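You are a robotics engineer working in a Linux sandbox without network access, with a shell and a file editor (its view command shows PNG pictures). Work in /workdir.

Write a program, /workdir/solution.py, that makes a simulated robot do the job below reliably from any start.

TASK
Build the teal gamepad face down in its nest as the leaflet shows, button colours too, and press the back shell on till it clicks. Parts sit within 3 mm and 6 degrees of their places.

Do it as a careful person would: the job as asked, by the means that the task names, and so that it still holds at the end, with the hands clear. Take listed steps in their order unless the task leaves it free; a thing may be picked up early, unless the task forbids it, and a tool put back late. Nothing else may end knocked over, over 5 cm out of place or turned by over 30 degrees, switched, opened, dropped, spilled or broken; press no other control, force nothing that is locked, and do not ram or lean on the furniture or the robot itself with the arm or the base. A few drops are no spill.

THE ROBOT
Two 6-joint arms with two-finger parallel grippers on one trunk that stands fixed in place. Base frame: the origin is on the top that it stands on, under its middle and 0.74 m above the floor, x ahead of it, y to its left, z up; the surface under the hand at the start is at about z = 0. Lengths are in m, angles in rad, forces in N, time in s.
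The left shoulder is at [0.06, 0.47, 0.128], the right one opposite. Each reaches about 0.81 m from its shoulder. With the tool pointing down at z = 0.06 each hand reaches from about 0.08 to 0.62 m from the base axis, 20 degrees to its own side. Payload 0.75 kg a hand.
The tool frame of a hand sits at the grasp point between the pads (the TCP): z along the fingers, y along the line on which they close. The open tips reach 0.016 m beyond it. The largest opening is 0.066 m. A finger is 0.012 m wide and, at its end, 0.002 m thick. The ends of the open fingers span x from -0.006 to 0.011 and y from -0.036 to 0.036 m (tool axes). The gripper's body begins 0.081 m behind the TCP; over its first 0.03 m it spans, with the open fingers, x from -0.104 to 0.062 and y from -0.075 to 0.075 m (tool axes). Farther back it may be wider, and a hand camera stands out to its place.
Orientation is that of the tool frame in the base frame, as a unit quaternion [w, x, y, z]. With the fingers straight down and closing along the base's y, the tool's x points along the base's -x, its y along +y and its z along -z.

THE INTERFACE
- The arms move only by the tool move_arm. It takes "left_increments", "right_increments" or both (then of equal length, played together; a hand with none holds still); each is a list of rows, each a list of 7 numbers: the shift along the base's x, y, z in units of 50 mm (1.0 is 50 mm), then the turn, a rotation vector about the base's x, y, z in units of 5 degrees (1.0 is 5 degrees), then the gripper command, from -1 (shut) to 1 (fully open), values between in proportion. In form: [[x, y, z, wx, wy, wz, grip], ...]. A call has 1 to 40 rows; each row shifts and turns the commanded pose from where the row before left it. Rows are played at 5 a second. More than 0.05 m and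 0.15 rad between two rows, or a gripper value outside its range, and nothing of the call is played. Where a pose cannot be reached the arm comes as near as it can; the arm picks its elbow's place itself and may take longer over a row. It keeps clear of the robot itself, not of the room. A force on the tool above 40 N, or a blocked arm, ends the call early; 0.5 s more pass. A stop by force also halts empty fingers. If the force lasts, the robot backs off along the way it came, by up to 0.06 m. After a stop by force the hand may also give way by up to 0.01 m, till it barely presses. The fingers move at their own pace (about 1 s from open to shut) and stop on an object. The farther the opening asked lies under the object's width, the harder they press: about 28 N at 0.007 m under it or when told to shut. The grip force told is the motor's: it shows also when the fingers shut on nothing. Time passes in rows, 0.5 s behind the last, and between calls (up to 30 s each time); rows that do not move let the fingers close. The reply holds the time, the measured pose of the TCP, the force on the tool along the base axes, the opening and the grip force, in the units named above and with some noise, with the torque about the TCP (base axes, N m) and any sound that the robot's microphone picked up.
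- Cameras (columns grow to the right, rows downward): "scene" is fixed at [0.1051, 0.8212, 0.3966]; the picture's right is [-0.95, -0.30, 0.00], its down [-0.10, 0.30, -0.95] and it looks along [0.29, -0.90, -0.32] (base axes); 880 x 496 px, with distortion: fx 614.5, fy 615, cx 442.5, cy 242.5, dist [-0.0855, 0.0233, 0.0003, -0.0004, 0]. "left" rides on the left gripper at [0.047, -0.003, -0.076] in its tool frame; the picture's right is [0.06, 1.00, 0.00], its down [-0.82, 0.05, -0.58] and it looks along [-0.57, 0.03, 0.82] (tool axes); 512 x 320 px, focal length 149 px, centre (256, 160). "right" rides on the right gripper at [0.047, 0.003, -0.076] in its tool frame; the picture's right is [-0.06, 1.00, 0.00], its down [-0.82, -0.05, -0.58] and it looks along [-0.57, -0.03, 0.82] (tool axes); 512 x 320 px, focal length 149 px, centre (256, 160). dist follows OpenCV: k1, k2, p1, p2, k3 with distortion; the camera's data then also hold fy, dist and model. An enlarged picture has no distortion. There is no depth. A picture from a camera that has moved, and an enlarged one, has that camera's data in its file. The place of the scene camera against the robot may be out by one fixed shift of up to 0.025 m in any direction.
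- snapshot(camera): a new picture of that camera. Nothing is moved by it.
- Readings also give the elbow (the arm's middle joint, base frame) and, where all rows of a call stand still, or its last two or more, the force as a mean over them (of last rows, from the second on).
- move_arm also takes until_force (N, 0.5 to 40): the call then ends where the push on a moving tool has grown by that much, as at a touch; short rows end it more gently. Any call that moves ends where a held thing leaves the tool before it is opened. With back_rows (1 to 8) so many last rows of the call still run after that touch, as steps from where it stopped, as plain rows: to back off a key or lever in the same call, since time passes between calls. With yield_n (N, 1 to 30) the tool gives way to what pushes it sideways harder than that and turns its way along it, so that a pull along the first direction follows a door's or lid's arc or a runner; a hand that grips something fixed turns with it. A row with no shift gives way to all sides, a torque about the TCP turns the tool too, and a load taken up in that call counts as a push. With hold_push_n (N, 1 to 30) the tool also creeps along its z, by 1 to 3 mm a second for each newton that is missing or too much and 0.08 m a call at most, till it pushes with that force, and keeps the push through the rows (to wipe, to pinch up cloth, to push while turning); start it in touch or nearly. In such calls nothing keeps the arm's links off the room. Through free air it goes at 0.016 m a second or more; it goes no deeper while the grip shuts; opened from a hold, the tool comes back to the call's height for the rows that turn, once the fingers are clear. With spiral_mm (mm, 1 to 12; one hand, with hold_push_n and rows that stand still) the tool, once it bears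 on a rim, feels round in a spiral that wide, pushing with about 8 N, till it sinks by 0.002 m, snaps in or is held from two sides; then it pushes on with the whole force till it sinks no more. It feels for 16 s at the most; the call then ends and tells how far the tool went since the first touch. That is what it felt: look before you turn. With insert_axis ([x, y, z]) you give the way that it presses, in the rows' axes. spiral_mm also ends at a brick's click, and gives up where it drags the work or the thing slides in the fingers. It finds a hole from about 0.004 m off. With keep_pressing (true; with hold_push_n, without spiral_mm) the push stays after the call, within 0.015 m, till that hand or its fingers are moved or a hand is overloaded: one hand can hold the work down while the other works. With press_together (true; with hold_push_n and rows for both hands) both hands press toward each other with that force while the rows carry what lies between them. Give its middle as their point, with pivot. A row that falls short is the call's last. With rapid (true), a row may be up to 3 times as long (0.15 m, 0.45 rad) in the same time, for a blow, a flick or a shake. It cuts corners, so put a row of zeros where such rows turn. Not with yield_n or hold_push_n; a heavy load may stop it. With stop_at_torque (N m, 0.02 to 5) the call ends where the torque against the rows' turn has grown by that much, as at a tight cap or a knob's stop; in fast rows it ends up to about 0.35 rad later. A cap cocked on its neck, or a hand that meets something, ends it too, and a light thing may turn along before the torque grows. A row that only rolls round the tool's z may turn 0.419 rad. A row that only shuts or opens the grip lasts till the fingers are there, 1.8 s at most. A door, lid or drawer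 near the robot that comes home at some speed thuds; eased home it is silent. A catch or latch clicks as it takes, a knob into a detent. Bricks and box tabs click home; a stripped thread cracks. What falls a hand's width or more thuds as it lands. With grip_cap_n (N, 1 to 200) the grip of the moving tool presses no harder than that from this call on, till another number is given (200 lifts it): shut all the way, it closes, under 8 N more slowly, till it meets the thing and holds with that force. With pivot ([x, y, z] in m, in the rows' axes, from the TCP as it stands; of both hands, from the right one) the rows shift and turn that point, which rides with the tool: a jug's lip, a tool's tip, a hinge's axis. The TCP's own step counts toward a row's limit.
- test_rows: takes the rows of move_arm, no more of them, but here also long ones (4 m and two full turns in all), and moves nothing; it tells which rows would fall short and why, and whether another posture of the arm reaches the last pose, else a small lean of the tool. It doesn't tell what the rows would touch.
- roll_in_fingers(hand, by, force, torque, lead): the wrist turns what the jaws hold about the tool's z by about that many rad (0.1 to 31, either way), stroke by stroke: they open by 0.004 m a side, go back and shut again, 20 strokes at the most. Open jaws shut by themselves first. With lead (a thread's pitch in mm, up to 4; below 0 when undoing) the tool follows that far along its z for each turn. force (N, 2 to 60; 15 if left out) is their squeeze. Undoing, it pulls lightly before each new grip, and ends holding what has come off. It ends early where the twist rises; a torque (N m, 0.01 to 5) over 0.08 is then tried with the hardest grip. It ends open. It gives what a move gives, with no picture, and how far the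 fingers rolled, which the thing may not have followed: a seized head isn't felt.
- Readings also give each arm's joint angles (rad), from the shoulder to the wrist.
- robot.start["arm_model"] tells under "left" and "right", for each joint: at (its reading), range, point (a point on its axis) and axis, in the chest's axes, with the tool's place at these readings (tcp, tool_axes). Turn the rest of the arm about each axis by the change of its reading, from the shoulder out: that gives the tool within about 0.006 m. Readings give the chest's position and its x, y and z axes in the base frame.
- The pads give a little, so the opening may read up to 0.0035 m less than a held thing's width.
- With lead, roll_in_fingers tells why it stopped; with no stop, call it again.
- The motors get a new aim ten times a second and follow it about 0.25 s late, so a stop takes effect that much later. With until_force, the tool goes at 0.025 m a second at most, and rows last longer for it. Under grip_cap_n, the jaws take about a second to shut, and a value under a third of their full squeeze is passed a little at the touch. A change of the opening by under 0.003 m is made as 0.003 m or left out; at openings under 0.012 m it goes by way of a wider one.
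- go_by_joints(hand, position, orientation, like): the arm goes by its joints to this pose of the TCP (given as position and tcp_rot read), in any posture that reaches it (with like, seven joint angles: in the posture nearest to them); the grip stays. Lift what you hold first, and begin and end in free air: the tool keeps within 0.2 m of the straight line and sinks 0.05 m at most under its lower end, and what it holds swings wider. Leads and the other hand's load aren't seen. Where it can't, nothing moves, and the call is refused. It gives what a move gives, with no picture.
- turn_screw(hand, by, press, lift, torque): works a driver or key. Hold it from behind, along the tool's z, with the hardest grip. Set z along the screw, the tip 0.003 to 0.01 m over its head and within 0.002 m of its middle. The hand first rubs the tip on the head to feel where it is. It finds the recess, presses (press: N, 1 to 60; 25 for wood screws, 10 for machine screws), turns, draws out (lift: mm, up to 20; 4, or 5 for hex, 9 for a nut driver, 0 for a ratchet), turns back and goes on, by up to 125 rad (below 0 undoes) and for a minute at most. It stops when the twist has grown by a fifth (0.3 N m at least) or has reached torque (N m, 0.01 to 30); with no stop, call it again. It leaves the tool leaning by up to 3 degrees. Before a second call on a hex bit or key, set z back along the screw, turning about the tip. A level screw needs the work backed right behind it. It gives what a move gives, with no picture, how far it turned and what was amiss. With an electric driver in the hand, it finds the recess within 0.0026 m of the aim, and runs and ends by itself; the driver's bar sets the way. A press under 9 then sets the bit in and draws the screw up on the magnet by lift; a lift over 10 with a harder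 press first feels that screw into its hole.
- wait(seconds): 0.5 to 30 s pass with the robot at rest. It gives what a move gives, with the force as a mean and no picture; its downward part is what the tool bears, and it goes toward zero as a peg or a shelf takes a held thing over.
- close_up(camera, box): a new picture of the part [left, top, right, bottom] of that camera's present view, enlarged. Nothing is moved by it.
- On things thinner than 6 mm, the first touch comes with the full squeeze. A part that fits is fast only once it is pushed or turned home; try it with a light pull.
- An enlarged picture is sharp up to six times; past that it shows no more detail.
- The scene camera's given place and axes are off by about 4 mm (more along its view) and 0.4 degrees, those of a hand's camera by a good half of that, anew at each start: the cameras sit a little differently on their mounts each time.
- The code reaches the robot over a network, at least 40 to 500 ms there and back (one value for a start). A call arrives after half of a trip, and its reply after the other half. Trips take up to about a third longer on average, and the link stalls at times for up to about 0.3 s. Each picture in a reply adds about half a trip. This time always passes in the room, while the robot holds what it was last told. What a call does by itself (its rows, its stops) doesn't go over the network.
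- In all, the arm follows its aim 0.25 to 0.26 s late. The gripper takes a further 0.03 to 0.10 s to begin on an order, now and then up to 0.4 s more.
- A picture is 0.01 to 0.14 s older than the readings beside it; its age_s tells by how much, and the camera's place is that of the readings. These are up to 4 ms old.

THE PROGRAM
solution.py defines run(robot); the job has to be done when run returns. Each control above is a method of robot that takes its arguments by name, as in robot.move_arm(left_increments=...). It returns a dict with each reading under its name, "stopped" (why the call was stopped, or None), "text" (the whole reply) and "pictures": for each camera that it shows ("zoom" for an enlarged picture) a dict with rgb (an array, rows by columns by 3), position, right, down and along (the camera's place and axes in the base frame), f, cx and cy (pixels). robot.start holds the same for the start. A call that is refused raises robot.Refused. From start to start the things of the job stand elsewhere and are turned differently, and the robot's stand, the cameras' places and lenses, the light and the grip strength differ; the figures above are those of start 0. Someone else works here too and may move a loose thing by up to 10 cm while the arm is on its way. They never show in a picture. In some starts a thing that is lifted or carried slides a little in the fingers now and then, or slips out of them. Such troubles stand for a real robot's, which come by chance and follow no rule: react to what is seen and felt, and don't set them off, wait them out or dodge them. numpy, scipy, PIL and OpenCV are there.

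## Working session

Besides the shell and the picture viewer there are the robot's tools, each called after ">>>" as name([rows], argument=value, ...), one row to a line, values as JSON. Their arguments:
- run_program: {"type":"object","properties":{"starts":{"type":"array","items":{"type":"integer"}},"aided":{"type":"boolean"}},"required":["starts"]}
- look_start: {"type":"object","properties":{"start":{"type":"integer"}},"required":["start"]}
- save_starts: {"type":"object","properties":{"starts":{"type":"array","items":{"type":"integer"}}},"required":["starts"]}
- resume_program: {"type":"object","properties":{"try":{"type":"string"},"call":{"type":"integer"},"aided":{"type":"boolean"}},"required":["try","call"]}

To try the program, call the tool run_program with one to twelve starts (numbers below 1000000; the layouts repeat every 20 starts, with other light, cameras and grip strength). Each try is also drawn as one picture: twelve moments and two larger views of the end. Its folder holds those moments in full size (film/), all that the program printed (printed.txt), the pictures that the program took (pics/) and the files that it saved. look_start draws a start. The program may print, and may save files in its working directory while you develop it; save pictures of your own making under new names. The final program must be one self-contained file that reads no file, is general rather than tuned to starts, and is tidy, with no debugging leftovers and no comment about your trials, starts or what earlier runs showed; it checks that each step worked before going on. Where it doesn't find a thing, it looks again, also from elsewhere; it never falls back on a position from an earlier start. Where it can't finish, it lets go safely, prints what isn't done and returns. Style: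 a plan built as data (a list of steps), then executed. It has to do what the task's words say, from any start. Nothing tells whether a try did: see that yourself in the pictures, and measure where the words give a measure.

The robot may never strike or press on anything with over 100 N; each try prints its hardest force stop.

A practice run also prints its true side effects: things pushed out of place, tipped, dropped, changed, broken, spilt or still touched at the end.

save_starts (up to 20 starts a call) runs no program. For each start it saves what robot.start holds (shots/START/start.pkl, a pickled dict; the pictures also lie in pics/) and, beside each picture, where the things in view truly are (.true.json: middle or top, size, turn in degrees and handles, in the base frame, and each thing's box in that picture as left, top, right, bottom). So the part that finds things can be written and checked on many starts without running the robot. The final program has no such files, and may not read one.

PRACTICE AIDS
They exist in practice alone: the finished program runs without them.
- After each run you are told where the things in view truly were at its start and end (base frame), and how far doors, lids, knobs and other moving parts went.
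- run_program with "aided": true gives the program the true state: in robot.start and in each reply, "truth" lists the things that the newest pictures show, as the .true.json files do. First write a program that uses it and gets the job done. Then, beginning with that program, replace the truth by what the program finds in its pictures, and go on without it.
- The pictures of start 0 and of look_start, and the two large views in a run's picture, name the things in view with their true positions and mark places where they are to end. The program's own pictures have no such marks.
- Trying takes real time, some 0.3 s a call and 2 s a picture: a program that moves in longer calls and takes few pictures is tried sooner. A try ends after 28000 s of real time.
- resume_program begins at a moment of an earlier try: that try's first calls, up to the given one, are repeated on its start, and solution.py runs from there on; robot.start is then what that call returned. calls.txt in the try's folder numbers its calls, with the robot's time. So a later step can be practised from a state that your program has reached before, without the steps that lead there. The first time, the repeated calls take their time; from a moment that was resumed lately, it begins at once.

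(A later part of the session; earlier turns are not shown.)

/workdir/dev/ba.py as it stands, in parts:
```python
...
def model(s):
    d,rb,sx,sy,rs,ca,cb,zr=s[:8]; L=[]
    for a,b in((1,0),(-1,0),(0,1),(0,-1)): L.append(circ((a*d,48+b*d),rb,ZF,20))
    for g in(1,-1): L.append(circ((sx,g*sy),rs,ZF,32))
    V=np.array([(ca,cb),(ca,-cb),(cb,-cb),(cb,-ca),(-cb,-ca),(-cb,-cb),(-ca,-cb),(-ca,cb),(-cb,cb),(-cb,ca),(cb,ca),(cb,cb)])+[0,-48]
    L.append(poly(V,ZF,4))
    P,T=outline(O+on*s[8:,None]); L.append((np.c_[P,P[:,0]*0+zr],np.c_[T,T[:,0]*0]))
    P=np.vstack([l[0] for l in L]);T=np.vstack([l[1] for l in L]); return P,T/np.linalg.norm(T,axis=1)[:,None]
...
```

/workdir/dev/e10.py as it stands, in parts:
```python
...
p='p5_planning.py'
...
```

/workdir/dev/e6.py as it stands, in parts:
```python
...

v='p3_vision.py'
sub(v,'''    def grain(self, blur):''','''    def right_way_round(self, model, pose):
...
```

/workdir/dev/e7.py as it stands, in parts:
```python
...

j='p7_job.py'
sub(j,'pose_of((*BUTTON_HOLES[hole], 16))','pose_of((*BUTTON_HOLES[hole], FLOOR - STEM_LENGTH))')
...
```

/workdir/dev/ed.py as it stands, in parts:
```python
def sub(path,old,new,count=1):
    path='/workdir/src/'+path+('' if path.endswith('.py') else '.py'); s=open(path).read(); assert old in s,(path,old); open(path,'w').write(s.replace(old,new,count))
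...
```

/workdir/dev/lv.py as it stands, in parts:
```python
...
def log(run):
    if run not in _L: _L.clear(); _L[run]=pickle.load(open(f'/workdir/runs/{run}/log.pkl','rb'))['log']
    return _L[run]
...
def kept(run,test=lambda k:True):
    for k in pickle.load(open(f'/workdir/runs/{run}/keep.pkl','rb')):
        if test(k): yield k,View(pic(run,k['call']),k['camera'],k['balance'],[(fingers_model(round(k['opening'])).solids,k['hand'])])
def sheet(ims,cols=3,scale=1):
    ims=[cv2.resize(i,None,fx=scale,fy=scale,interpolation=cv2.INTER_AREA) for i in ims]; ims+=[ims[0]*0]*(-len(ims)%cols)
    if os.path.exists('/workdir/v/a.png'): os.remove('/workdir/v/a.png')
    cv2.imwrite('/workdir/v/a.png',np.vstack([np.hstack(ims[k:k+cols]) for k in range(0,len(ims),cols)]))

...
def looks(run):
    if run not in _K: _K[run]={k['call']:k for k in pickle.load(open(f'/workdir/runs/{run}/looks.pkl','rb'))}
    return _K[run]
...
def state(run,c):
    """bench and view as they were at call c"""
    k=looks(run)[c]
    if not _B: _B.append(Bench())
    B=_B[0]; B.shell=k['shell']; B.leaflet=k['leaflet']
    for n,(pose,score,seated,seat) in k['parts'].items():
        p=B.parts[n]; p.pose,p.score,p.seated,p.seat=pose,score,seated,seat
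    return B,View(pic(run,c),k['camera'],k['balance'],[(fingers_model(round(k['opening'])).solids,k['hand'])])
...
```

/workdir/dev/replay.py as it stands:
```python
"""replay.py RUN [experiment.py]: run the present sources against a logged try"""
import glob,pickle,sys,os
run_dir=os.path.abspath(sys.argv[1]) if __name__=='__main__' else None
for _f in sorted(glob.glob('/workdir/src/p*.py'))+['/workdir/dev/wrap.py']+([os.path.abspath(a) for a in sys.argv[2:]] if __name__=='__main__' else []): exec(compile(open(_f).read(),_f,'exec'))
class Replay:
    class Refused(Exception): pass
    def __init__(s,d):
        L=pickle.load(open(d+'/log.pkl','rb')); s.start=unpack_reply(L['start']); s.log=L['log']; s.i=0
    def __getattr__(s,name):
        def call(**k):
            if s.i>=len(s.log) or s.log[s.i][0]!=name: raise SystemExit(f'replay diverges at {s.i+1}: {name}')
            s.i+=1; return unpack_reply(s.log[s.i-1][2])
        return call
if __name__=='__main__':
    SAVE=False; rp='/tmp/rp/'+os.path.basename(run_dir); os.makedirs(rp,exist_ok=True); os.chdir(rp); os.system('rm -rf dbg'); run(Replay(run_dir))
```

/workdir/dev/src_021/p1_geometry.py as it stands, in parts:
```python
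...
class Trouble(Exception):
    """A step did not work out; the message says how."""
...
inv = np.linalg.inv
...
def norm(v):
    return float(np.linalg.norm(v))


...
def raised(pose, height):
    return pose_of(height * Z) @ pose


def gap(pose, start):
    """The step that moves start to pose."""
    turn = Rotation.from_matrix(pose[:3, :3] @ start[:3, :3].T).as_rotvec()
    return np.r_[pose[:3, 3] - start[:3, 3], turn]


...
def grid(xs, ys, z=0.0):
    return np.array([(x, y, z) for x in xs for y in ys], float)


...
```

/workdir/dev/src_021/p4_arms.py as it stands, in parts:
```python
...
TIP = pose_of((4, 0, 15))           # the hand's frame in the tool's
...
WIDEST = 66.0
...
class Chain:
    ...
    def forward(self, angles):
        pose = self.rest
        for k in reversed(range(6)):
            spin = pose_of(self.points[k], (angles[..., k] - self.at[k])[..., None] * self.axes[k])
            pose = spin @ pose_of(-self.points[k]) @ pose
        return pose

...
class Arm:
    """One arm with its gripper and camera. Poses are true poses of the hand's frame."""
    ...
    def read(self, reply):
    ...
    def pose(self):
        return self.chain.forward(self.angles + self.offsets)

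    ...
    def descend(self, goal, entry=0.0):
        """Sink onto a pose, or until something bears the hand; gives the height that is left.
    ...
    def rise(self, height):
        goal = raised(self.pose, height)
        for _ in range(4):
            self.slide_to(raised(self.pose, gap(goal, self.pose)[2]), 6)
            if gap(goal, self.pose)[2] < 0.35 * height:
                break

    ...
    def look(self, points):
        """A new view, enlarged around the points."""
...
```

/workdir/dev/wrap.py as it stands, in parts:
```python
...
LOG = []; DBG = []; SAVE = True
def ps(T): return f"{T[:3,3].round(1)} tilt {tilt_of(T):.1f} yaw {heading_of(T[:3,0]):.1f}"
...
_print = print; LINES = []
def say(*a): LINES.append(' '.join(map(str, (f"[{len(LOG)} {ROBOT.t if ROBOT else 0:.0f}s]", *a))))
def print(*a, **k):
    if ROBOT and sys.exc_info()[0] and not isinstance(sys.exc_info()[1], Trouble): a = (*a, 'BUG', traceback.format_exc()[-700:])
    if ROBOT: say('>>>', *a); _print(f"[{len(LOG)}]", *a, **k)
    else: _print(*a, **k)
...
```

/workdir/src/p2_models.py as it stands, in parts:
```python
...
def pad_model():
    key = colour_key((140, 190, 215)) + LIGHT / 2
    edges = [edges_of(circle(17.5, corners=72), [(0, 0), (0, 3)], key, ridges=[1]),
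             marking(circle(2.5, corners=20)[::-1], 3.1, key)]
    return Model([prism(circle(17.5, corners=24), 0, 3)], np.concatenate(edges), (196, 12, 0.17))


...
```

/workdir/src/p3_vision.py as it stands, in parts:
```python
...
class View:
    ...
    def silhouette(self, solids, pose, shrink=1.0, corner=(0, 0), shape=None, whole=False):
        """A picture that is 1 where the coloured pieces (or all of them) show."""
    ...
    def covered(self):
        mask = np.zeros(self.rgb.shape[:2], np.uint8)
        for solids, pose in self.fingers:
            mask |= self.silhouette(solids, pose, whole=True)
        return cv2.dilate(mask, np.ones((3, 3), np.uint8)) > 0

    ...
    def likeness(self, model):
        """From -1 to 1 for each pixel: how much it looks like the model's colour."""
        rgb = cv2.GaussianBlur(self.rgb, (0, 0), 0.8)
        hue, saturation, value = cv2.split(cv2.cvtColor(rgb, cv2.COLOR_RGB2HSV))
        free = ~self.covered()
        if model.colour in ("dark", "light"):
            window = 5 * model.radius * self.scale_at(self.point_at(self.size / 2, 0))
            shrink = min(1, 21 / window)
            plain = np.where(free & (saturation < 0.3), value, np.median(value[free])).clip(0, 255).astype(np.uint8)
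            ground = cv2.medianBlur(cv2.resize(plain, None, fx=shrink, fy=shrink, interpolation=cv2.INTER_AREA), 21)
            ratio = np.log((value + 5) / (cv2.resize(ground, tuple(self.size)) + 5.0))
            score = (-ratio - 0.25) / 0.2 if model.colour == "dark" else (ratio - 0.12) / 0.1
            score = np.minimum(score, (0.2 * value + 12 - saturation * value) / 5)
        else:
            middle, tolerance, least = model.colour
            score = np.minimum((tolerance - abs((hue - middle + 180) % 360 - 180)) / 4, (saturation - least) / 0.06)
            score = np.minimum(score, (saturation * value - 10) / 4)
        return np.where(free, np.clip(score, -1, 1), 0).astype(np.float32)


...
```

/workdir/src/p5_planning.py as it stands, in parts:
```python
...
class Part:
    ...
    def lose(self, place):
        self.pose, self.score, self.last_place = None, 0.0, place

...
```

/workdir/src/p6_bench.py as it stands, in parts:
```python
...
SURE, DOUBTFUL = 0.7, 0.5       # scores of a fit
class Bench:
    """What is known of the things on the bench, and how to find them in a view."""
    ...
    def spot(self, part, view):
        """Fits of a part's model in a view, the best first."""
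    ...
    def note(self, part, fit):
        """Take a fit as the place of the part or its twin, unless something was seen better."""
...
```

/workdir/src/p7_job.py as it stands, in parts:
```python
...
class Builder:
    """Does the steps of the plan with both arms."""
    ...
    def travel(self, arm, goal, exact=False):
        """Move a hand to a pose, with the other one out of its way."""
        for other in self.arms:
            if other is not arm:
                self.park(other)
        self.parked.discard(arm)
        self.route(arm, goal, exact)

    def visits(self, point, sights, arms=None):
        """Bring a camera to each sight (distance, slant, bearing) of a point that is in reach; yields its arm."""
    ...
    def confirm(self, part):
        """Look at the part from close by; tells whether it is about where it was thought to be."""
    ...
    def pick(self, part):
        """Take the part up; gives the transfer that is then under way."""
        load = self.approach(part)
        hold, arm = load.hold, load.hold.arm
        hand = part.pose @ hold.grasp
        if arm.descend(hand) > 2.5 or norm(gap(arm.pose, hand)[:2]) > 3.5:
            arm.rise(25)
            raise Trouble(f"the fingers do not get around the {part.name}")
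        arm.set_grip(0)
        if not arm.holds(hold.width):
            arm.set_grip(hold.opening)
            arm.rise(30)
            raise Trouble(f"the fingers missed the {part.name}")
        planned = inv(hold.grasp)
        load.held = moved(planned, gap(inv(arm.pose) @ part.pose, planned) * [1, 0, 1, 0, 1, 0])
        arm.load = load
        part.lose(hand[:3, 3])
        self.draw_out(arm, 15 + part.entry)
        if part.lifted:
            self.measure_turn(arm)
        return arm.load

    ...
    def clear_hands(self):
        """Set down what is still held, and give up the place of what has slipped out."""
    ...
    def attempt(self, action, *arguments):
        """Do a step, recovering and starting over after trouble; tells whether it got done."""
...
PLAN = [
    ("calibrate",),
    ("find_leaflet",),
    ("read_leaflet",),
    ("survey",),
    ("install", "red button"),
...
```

View /workdir/v/a.png

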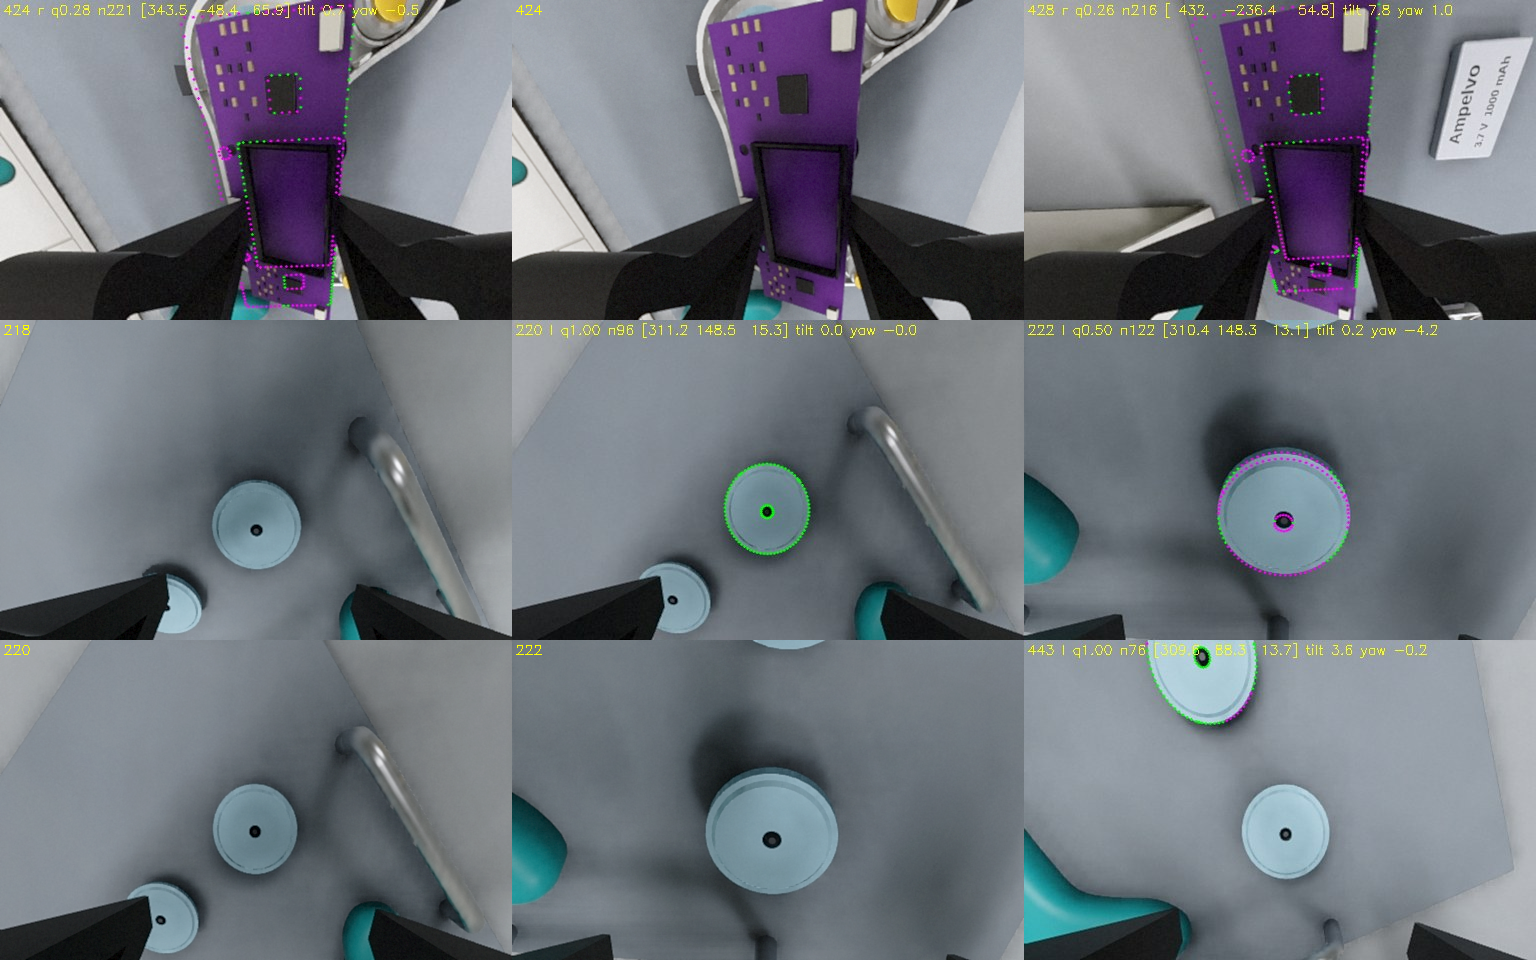

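```bash
cd /workdir/dev; cat > t14.py <<'E'
from lv import *
from replay import _print
run='024_start57'
ims=[]
for c in (218,220,222,443):
    B,v=state(run,c); p=B.parts['left pad']
    lk=v.likeness(p.model); ims.append(cv2.cvtColor(((lk+1)*127).astype(np.uint8),cv2.COLOR_GRAY2BGR))
    hsv=cv2.cvtColor(cv2.GaussianBlur(v.rgb,(0,0),2),cv2.COLOR_RGB2HSV)
    _print(c,looks(run)[c]['balance'],'pad',hsv[190,235],v.rgb[185:195,230:240].mean((0,1)),'bench',hsv[100,235],hsv[290,255],hsv[190,100])
    for f in B.spot(p,v): _print('   ',ps(f.pose),f.quality,f.score)
sheet(ims,2)
E
python3 t14.py; cat t11.py
```

```text
218 [0.98 1.   1.02] pad [196.46   0.37 108.86] [ 69.33  98.34 109.47] bench [209.18   0.2   70.83] [210.7    0.16 112.83] [209.72   0.15 110.53]
    [368.3 182.7   6.1] tilt 1.4 yaw -0.0 0.031729270718050095 0.11996939375032814
220 [0.98 1.   1.02] pad [198.15   0.34 117.56] [ 77.58 105.9  117.89] bench [210.65   0.16  95.95] [208.68   0.17  84.65] [210.76   0.15 122.38]
222 [0.98 1.   1.02] pad [197.78   0.33 134.63] [ 89.7  120.83 133.96] bench [204.83   0.27  35.67] [205.68   0.23  39.17] [205.56   0.17  92.38]
443 [0.98 1.   1.02] pad [197.16   0.28 191.21] [137.04 175.83 191.38] bench [208.94   0.14 122.9 ] [209.47   0.16  98.69] [210.36   0.14 120.81]
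    [310.8 148.4  14.9] tilt 0.8 yaw -0.2 1.0 0.8430364643281126
    [309.6  88.3  13.7] tilt 3.6 yaw -0.2 1.0 0.6294788390829461
    [370.3 164.7   6.2] tilt 2.5 yaw -0.0 0.15340212383980864 0.25823585825700224
    [321.7 187.4   5.9] tilt 1.7 yaw -0.0 0.06562409541139613 0.13377607852318027
"""detector regression: t11.py RUN... ; confirm views and search views"""
from lv import *
from replay import _print
import re,time,json
def truth(run):
    s=int(run.split('start')[1])%20
    return json.load(open(f'/workdir/shots/{s}/pics/000_scene.true.json'))['things']
def step_at(run):
    out=[]
    for l in open(f'/workdir/runs/{run}/dev.txt'):
        m=re.match(r'\[(\d+) .*===== (.*)',l)
        if m: out.append((int(m[1]),m[2]))
    return lambda c:([n for k,n in out if k<c] or [None])[-1]
if __name__=='__main__':
  for run in sys.argv[2:]:
    at=step_at(run); t0=time.process_time(); out=[]
    for c,k in looks(run).items():
        if k['who']=='confirm' and sys.argv[1]=='c' and abs(k['shell'][0,3])<600:
            B,v=state(run,c); n=at(c); p=B.parts['back shell' if n=='press' else n]; mid=apply(p.pose,p.model.middle)
            f=[f for f in B.spot(p,v) if norm(apply(f.pose,p.model.middle)-mid)<15+p.model.radius]
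            out.append(f"{c}:{n[:3]}{n[-6:-4]}"+(f" {f[0].score:.2f} t{tilt_of(f[0].pose):.0f}" if f else ' -'))
        if k['who']=='search' and sys.argv[1]=='s' and c<80:
            B,v=state(run,c); T=truth(run)
            for p in {p.model:p for p in B.parts.values() if not p.seated}.values():
                for f in B.spot(p,v):
                    if f.score>.45:
                        mid=apply(f.pose,p.model.middle); w=p.name.split()[-1]; w={'button':p.name.split()[0]+' pad','pad':'contact','board':'main','shell':'back'}.get(w,w)
                        d=min([norm((mid-np.array(t['centre'])*1000)[:2]) for t in T if w in t['name']] or [999])
                        out.append(f"{p.name[:3] if 'butt' in p.name else p.name.split()[-1][:3]}{f.score*100:.0f}"+('' if d<15 else f'!FALSE({c},{mid.round()})'))
    _print(run,f'{time.process_time()-t0:.0f}s',' | '.join(out) if sys.argv[1]=='c' else ' '.join(sorted(out)),flush=True)
```

View /workdir/v/a.png

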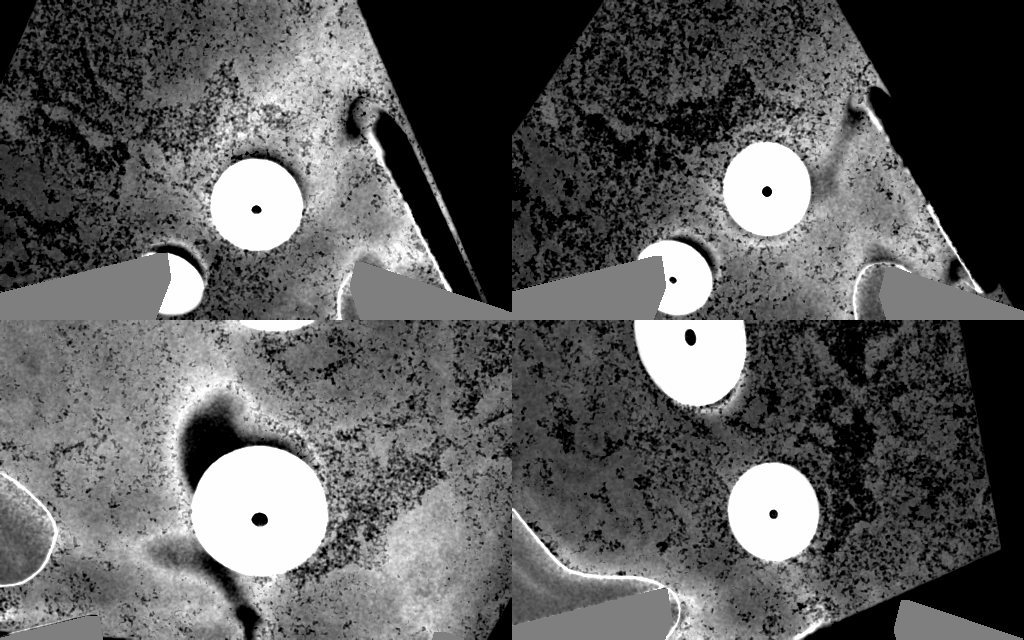

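```bash
cd /workdir/dev; cat > t15.py <<'E'
from lv import *
from replay import _print
import glob
for d in sorted(glob.glob('/workdir/runs/0[12][0-9]_*/looks.pkl')):
    run=d.split('/')[-2]
    if run[:3] not in ('019','021','024'): continue
    out=[]
    for k,v in kept(run,lambda k:'pad' in k['name'] and k['who'] in('approach',) and k['q']>0.7):
        m=Bench().parts['left pad'].model if 0 else pad_model()
        sh=v.silhouette(m.solids,k['pose'])>0; free=~v.covered()
        h,s,val=cv2.split(cv2.cvtColor(cv2.GaussianBlur(v.rgb,(0,0),0.8),cv2.COLOR_RGB2HSV))
        ins=cv2.erode(sh.astype(np.uint8),np.ones((7,7)))>0; o=free&~(cv2.dilate(sh.astype(np.uint8),np.ones((7,7)))>0)
        out.append(f"pad s{np.percentile(s[ins&free],10):.2f} h{np.median(h[ins&free]):.0f} v{np.median(val[ins&free]):.0f} | out s25 {np.percentile(s[free],25):.2f} s50 {np.median(s[o]):.2f} s90 {np.percentile(s[o],90):.2f} h{np.median(h[o]):.0f}")
    _print(run[2:],' || '.join(out[:2]))
E
python3 t15.py
```

```text
9_start21 
9_start22 
9_start24 
9_start27 
9_start29 
9_start30 
9_start32 
9_start35 
9_start36 
9_start40 
1_start11 pad s0.30 h203 v206 | out s25 0.14 s50 0.15 s90 0.16 h214 || pad s0.29 h198 v130 | out s25 0.11 s50 0.11 s90 0.12 h207
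1_start14 pad s0.30 h201 v141 | out s25 0.12 s50 0.13 s90 0.16 h218 || pad s0.30 h200 v115 | out s25 0.10 s50 0.10 s90 0.13 h214
1_start17 pad s0.30 h200 v165 | out s25 0.16 s50 0.18 s90 0.27 h212 || pad s0.33 h198 v120 | out s25 0.16 s50 0.18 s90 0.25 h211
1_start18 pad s0.33 h201 v145 | out s25 0.18 s50 0.20 s90 0.27 h212 || pad s0.33 h199 v100 | out s25 0.19 s50 0.21 s90 0.25 h210
1_start42 pad s0.31 h202 v171 | out s25 0.14 s50 0.16 s90 0.25 h215 || pad s0.31 h198 v117 | out s25 0.10 s50 0.11 s90 0.17 h211
1_start47 pad s0.24 h201 v216 | out s25 0.10 s50 0.11 s90 0.12 h213 || pad s0.25 h196 v149 | out s25 0.07 s50 0.08 s90 0.09 h207
1_start49 pad s0.31 h204 v156 | out s25 0.14 s50 0.15 s90 0.23 h217 || pad s0.29 h198 v87 | out s25 0.08 s50 0.10 s90 0.13 h206
1_start5 pad s0.29 h199 v142 | out s25 0.12 s50 0.13 s90 0.15 h211 || pad s0.31 h198 v126 | out s25 0.12 s50 0.13 s90 0.15 h210
1_start50 pad s0.30 h199 v134 | out s25 0.12 s50 0.13 s90 0.17 h212 || pad s0.30 h198 v122 | out s25 0.12 s50 0.12 s90 0.15 h209
1_start55 pad s0.24 h198 v192 | out s25 0.10 s50 0.11 s90 0.12 h210 || pad s0.27 h195 v139 | out s25 0.09 s50 0.09 s90 0.11 h205
4_start12 pad s0.31 h203 v154 | out s25 0.11 s50 0.12 s90 0.14 h217 || pad s0.30 h199 v103 | out s25 0.08 s50 0.09 s90 0.11 h208
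4_start16 pad s0.23 h198 v178 | out s25 0.07 s50 0.08 s90 0.09 h209 || pad s0.25 h193 v171 | out s25 0.05 s50 0.06 s90 0.07 h193
4_start19 pad s0.30 h200 v167 | out s25 0.14 s50 0.15 s90 0.18 h212 || pad s0.32 h197 v111 | out s25 0.14 s50 0.14 s90 0.16 h209
4_start44 pad s0.32 h201 v122 | out s25 0.15 s50 0.16 s90 0.20 h216 || pad s0.31 h201 v146 | out s25 0.14 s50 0.16 s90 0.20 h216
4_start51 pad s0.31 h202 v162 | out s25 0.15 s50 0.16 s90 0.24 h216 || pad s0.31 h200 v107 | out s25 0.13 s50 0.14 s90 0.20 h215
4_start57 pad s0.33 h197 v107 | out s25 0.18 s50 0.20 s90 0.26 h206 || pad s0.34 h197 v108 | out s25 0.18 s50 0.20 s90 0.26 h205
4_start62 pad s0.32 h202 v141 | out s25 0.15 s50 0.17 s90 0.25 h209 || pad s0.31 h197 v94 | out s25 0.12 s50 0.13 s90 0.19 h202
4_start66 pad s0.27 h199 v180 | out s25 0.12 s50 0.12 s90 0.17 h211 || pad s0.29 h199 v159 | out s25 0.12 s50 0.13 s90 0.16 h211
4_start70 pad s0.28 h199 v143 | out s25 0.12 s50 0.13 s90 0.16 h213 || pad s0.30 h198 v133 | out s25 0.12 s50 0.13 s90 0.15 h211
4_start75 pad s0.29 h201 v180 | out s25 0.14 s50 0.15 s90 0.22 h217 || pad s0.32 h200 v107 | out s25 0.14 s50 0.15 s90 0.20 h215
```

```bash
cd /workdir/dev; cat > t16.py <<'E'
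from lv import *
from replay import _print
for run,c in [('019_start21',551),('019_start27',397),('019_start27',417),('021_start14',405),('021_start49',494),('024_start12',433),('024_start16',398),('024_start75',345)]:
    L=log(run); _print(run)
    for cc in range(c-4,c+1):
        name,k,r=L[cc-1]
        if name!='move_arm': _print('  ',cc,name); continue
        side='left' if 'left_increments' in k else 'right'
        rows=np.array(k[side+'_increments']); p=np.array(r[side+'_position'])*1000
        _print('  ',cc,side[0],len(rows),'cmd',(rows[:,:3].sum(0)*50).round(),'pos',p.round(),'w',r[side+'_gripper_width'],'gf',r[side+'_gripper_force'],'t',r['time_s'],(r['stopped'] or '')[:18],r.get('heard') or '')
E
python3 t16.py
```

```text
019_start21
   547 l 2 cmd [ 0. -0. -2.] pos [408. 159.  30.] w 0.066 gf 0.0 t 890.1  
   548 l 2 cmd [-0.  0. -1.] pos [408. 159.  29.] w 0.066 gf 0.1 t 891.0  
   549 l 2 cmd [0. 0. 0.] pos [408. 159.  29.] w 0.0571 gf 31.2 t 892.7  
   550 l 2 cmd [0. 0. 0.] pos [408. 159.  29.] w 0.0571 gf 32.0 t 893.7  
   551 l 7 cmd [ 4. -3. 44.] pos [408. 159.  52.] w 0.0 gf 22.0 t 896.0 stopped in row 7 ( 
019_start27
   393 r 2 cmd [-1.  3. -2.] pos [ 426. -229.   52.] w 0.0465 gf 0.1 t 763.3  
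   394 r 2 cmd [ 1. -2. -1.] pos [ 426. -230.   51.] w 0.0465 gf 0.2 t 764.5  
   395 r 2 cmd [0. 0. 0.] pos [ 426. -230.   51.] w 0.0337 gf 31.8 t 765.9  
   396 r 2 cmd [0. 0. 0.] pos [ 426. -230.   51.] w 0.0337 gf 31.9 t 767.1  
   397 r 7 cmd [ 3.  2. 43.] pos [ 426. -231.   76.] w 0.0 gf 24.8 t 769.8 stopped in row 7 ( 
019_start27
   413 r 4 cmd [  0.  -4. -19.] pos [ 432. -236.   51.] w 0.0657 gf 0.0 t 803.2  
   414 r 2 cmd [0. 0. 0.] pos [ 431. -236.   50.] w 0.0535 gf 31.9 t 804.6  
   415 r 2 cmd [0. 0. 0.] pos [ 432. -236.   50.] w 0.0535 gf 31.7 t 805.8  
   416 r 7 cmd [ 3.  2. 43.] pos [ 432. -236.   73.] w 0.0535 gf 31.9 t 808.0  
   417 r 9 cmd [-90. 188.   7.] pos [346. -49.  93.] w 0.0 gf 18.4 t 811.5 stopped in row 9 ( 
021_start14
   401 r 4 cmd [ -3.  -1. -18.] pos [ 413. -275.   52.] w 0.0466 gf 0.1 t 693.2  
   402 r 2 cmd [0. 0. 0.] pos [ 413. -275.   51.] w 0.0336 gf 33.1 t 694.6  
   403 r 2 cmd [0. 0. 0.] pos [ 413. -275.   51.] w 0.0336 gf 33.3 t 695.8  
   404 r 7 cmd [ 3.  2. 42.] pos [ 414. -276.   76.] w 0.0336 gf 32.9 t 697.8  
   405 r 33 cmd [-206.  223.   29.] pos [ 395. -258.  120.] w 0.0 gf 26.1 t 700.6 stopped in row 5 ( 
021_start49
   490 l 2 cmd [-2.  2. -2.] pos [434. 142.  27.] w 0.0659 gf 0.1 t 929.0  
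   491 l 2 cmd [0. 0. 0.] pos [434. 143.  27.] w 0.057 gf 32.9 t 931.0  
   492 l 2 cmd [0. 0. 0.] pos [434. 143.  27.] w 0.057 gf 33.2 t 932.4  
   493 l 7 cmd [ 5. -3. 46.] pos [435. 142.  50.] w 0.057 gf 32.6 t 934.7  
   494 l 3 cmd [-2.  1. 32.] pos [434. 143.  84.] w 0.0 gf 20.0 t 937.6 stopped in row 3 ( 
024_start12
   429 r 2 cmd [-0. -5. -6.] pos [256. -41.  25.] w 0.0469 gf 0.0 t 796.9  
   430 r 2 cmd [0. 0. 0.] pos [258. -43.  24.] w 0.0323 gf 32.1 t 798.2  
   431 r 2 cmd [0. 0. 0.] pos [258. -43.  24.] w 0.0323 gf 32.1 t 799.3  
   432 r 7 cmd [ 2.  5. 41.] pos [258. -43.  45.] w 0.0323 gf 31.9 t 801.3  
   433 r 11 cmd [ 91. -54.  19.] pos [308. -71.  82.] w 0.0 gf 24.8 t 804.5 stopped in row 7 ( 
024_start16
   394 r 2 cmd [ 1. -1. -1.] pos [ 430. -288.   52.] w 0.0659 gf 0.1 t 681.9  
   395 r 2 cmd [0. 0. 0.] pos [ 430. -288.   52.] w 0.0534 gf 32.6 t 683.3  
   396 r 2 cmd [0. 0. 0.] pos [ 430. -288.   52.] w 0.0534 gf 33.2 t 684.4  
   397 r 7 cmd [ 3.  2. 42.] pos [ 430. -288.   74.] w 0.0534 gf 33.1 t 686.4  
   398 r 10 cmd [-88. 180.  30.] pos [ 347. -114.  119.] w 0.0 gf 25.9 t 690.0 stopped in row 9 ( 
024_start75
   341 l 2 cmd [-0. -0. -1.] pos [214.  -9.  32.] w 0.0335 gf 0.0 t 700.1  
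   342 l 2 cmd [0. 0. 0.] pos [214.  -9.  32.] w 0.0205 gf 33.0 t 701.4  
   343 l 2 cmd [0. 0. 0.] pos [214.  -9.  32.] w 0.0205 gf 32.4 t 702.5  
   344 l 7 cmd [ 1. -4. 44.] pos [214.  -9.  51.] w 0.0205 gf 32.9 t 704.6  
   345 l 6 cmd [ 38. -28.  26.] pos [241. -32.  97.] w 0.0 gf 25.7 t 707.2 stopped in row 5 ( 
```

```bash
cd /workdir/dev; cp -r ../src src_024; cat > e1.py <<'E'
from ed import *
sub('p3_vision.py',"""            middle, tolerance, least = model.colour
""","""            middle, tolerance, least = model.colour
            least = max(least, min(np.percentile(saturation[free], 25), 0.2) + 0.09)    # the bench has a tint of its own
""")
sub('p7_job.py',"""        if arm.descend(hand) > 2.5 or norm(gap(arm.pose, hand)[:2]) > 3.5:
""","""        height = arm.descend(hand)
        for _ in range(2):
            if height < -1.6:       # a sticking joint has jumped
                arm.rise(10)
                height = arm.descend(hand)
        if height > 2.5 or norm(gap(arm.pose, hand)[:2]) > 3.5:
""")
E
cat ed.py; python3 e1.py; cat res.sh; cat replay.py | head -30
cat > x_drop.py <<'E'

# ===== drop statistics =====
DROP = dict(armed=False)
_play = Arm.play
def play(self, aims, rests=1):
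    if DROP['armed'] and self.load and len(aims) > 3:
        DROP['armed'] = False
        k = int(DROP['rng'].integers(1, len(aims)))
        tools = self.chain.forward(np.array([self.aim, *aims])) @ inv(TIP); rows = []
        for n, (before, after) in enumerate(zip(tools, tools[1:])):
            step = gap(after, before); count = int(max(norm(step[:3]) / 48, norm(step[3:]) / 0.145)) + 1
            g = -1.0 if n < k else min(1.0, 2*(self.opening+10)/WIDEST-1)
            rows += [(np.r_[step[:3] / 50, np.degrees(step[3:]) / 5] / count).tolist() + [g]] * count
            if n > k+1: break
        self.read(self.robot.move_arm(**{f"{self.side}_increments": rows[-40:]}))
        self.aim = aims[n]; self.way = np.zeros(6)
        say('DROPPED at', self.pose[:3, 3].round())
        raise Trouble('test drop')
    return _play(self, aims, rests)
Arm.play = play
def experiment(robot):
    b = Builder(robot); B = b.bench
    DROP['rng'] = np.random.default_rng(int(abs(robot.start['left_position'][0]*1e4)+abs(robot.start['right_position'][1]*1e4)))
    for step in PLAN[:4]:
        if not b.attempt(*step): return
    names = ['cross', 'left pad', 'battery', 'main board', 'back shell']
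    for name in names:
        part = B.parts[name]; say('=====', name)
        try:
            for n in range(5):
                if part.pose is None or not b.confirm(part): say('LOST', name); break
                if n == 4: break
                load = b.pick(part); arm = load.hold.arm; DROP['armed'] = True
                try: b.travel(arm, raised(B.shell @ part.seat @ inv(load.held), part.entry+18) if load.final else raised(load.target @ inv(load.held), 25))
                except Trouble: pass
                if DROP['armed']: DROP['armed'] = False; b.clear_hands(); continue
                arm.load = None; here = arm.pose[:3, 3]*(X+Y); part.lose(here)
                for off in ((0, 0, 10), (40, 60, 10), (40, -60, 10), (-50, 0, 10)):
                    for a in b.visits(here+off, [(230, 20, None)]):
                        v = a.look(here+off+grid((-90, 90), (-90, 90))); say('view', len(LOG))
                        for fit in B.spot(part, v):
                            if fit.score > DOUBTFUL: B.note(part, fit)
                    if part.score > SURE: break
                say('landed', name, ps(part.pose) if part.pose is not None else None, f'{part.score:.2f}')
            else: continue
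            if part.pose is None:
                for a in b.visits(here+10*Z, [(170, 25, None), (170, 30, 90), (170, 30, -90), (200, 5, None)]):
                    a.look(here+grid((-70, 70), (-70, 70))); say('extra', len(LOG))
        except Trouble as t:
            print('T', name, t)
            try: b.clear_hands()
            except Trouble as t: print('T2', t); return
E
./build.sh dev/x_drop.py
```

```text
def sub(path,old,new,count=1):
    path='/workdir/src/'+path+('' if path.endswith('.py') else '.py'); s=open(path).read(); assert old in s,(path,old); open(path,'w').write(s.replace(old,new,count))
def cut(path,start,end,new):
    path='/workdir/src/'+path+('' if path.endswith('.py') else '.py'); s=open(path).read(); i=s.index(start); j=s.index(end,i+1) if end else len(s); open(path,'w').write(s[:i]+new+s[j:])
#!/bin/bash
# res.sh RUN CALL 'first step name' [n steps] : build a solution that resumes a logged try
cat > /tmp/x_res.py <<P

def experiment(robot):
    RUN, CALL, FIRST, N = "$1", $2, "$3", ${4:-99}
    L = pickle.load(open(f'/workdir/runs/{RUN}/log.pkl', 'rb')); K = pickle.load(open(f'/workdir/runs/{RUN}/looks.pkl', 'rb'))
    robot.start = unpack_reply(L['start']); b = Builder(robot); B = b.bench
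    for arm in b.arms:
        tool = arm.chain.forward(arm.aim) @ inv(TIP)
        for name, kw, reply in L['log'][:CALL]:
            rows = kw.get(f'{arm.side}_increments', [])
            for r in rows: tool = moved(tool, np.r_[np.array(r[:3])*50, np.radians(np.array(r[3:6])*5)]); arm.grip = (r[6]+1)/2*WIDEST
            if name == 'move_arm':
                arm.read(reply)
                if rows and reply['stopped']: tool = arm.chain.forward(arm.angles-DROOP) @ inv(TIP)
        arm.aim = arm.solve(tool @ TIP); arm.clicked = False
        k = [k for k in K if k['arm'] == arm.side and k['call'] <= CALL][-1]
        arm.offsets, arm.mount, arm.balance = k['offsets'], k['mount'], k['balance']
    k = [k for k in K if k['call'] <= CALL][-1]; B.shell, B.leaflet = k['shell'], k['leaflet']
    first = [i for i, s in enumerate(PLAN) if s[-1] == FIRST][0]
    for n, (pose, score, seated, seat) in k['parts'].items():
        p = B.parts[n]; p.pose, p.score, p.seat, p.last_place = pose, score, seat, B.shell[:3, 3]
        p.seated = n in [s[-1] for s in PLAN[:first]]
    for step in PLAN[first:first+N]:
        if not b.attempt(*step): print('Not done', step); break
    b.attempt('stand_clear')
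P
/workdir/dev/build.sh /tmp/x_res.py
"""replay.py RUN [experiment.py]: run the present sources against a logged try"""
import glob,pickle,sys,os
run_dir=os.path.abspath(sys.argv[1]) if __name__=='__main__' else None
for _f in sorted(glob.glob('/workdir/src/p*.py'))+['/workdir/dev/wrap.py']+([os.path.abspath(a) for a in sys.argv[2:]] if __name__=='__main__' else []): exec(compile(open(_f).read(),_f,'exec'))
class Replay:
    class Refused(Exception): pass
    def __init__(s,d):
        L=pickle.load(open(d+'/log.pkl','rb')); s.start=unpack_reply(L['start']); s.log=L['log']; s.i=0
    def __getattr__(s,name):
        def call(**k):
            if s.i>=len(s.log) or s.log[s.i][0]!=name: raise SystemExit(f'replay diverges at {s.i+1}: {name}')
            s.i+=1; return unpack_reply(s.log[s.i-1][2])
        return call
if __name__=='__main__':
    SAVE=False; rp='/tmp/rp/'+os.path.basename(run_dir); os.makedirs(rp,exist_ok=True); os.chdir(rp); os.system('rm -rf dbg'); run(Replay(run_dir))
```

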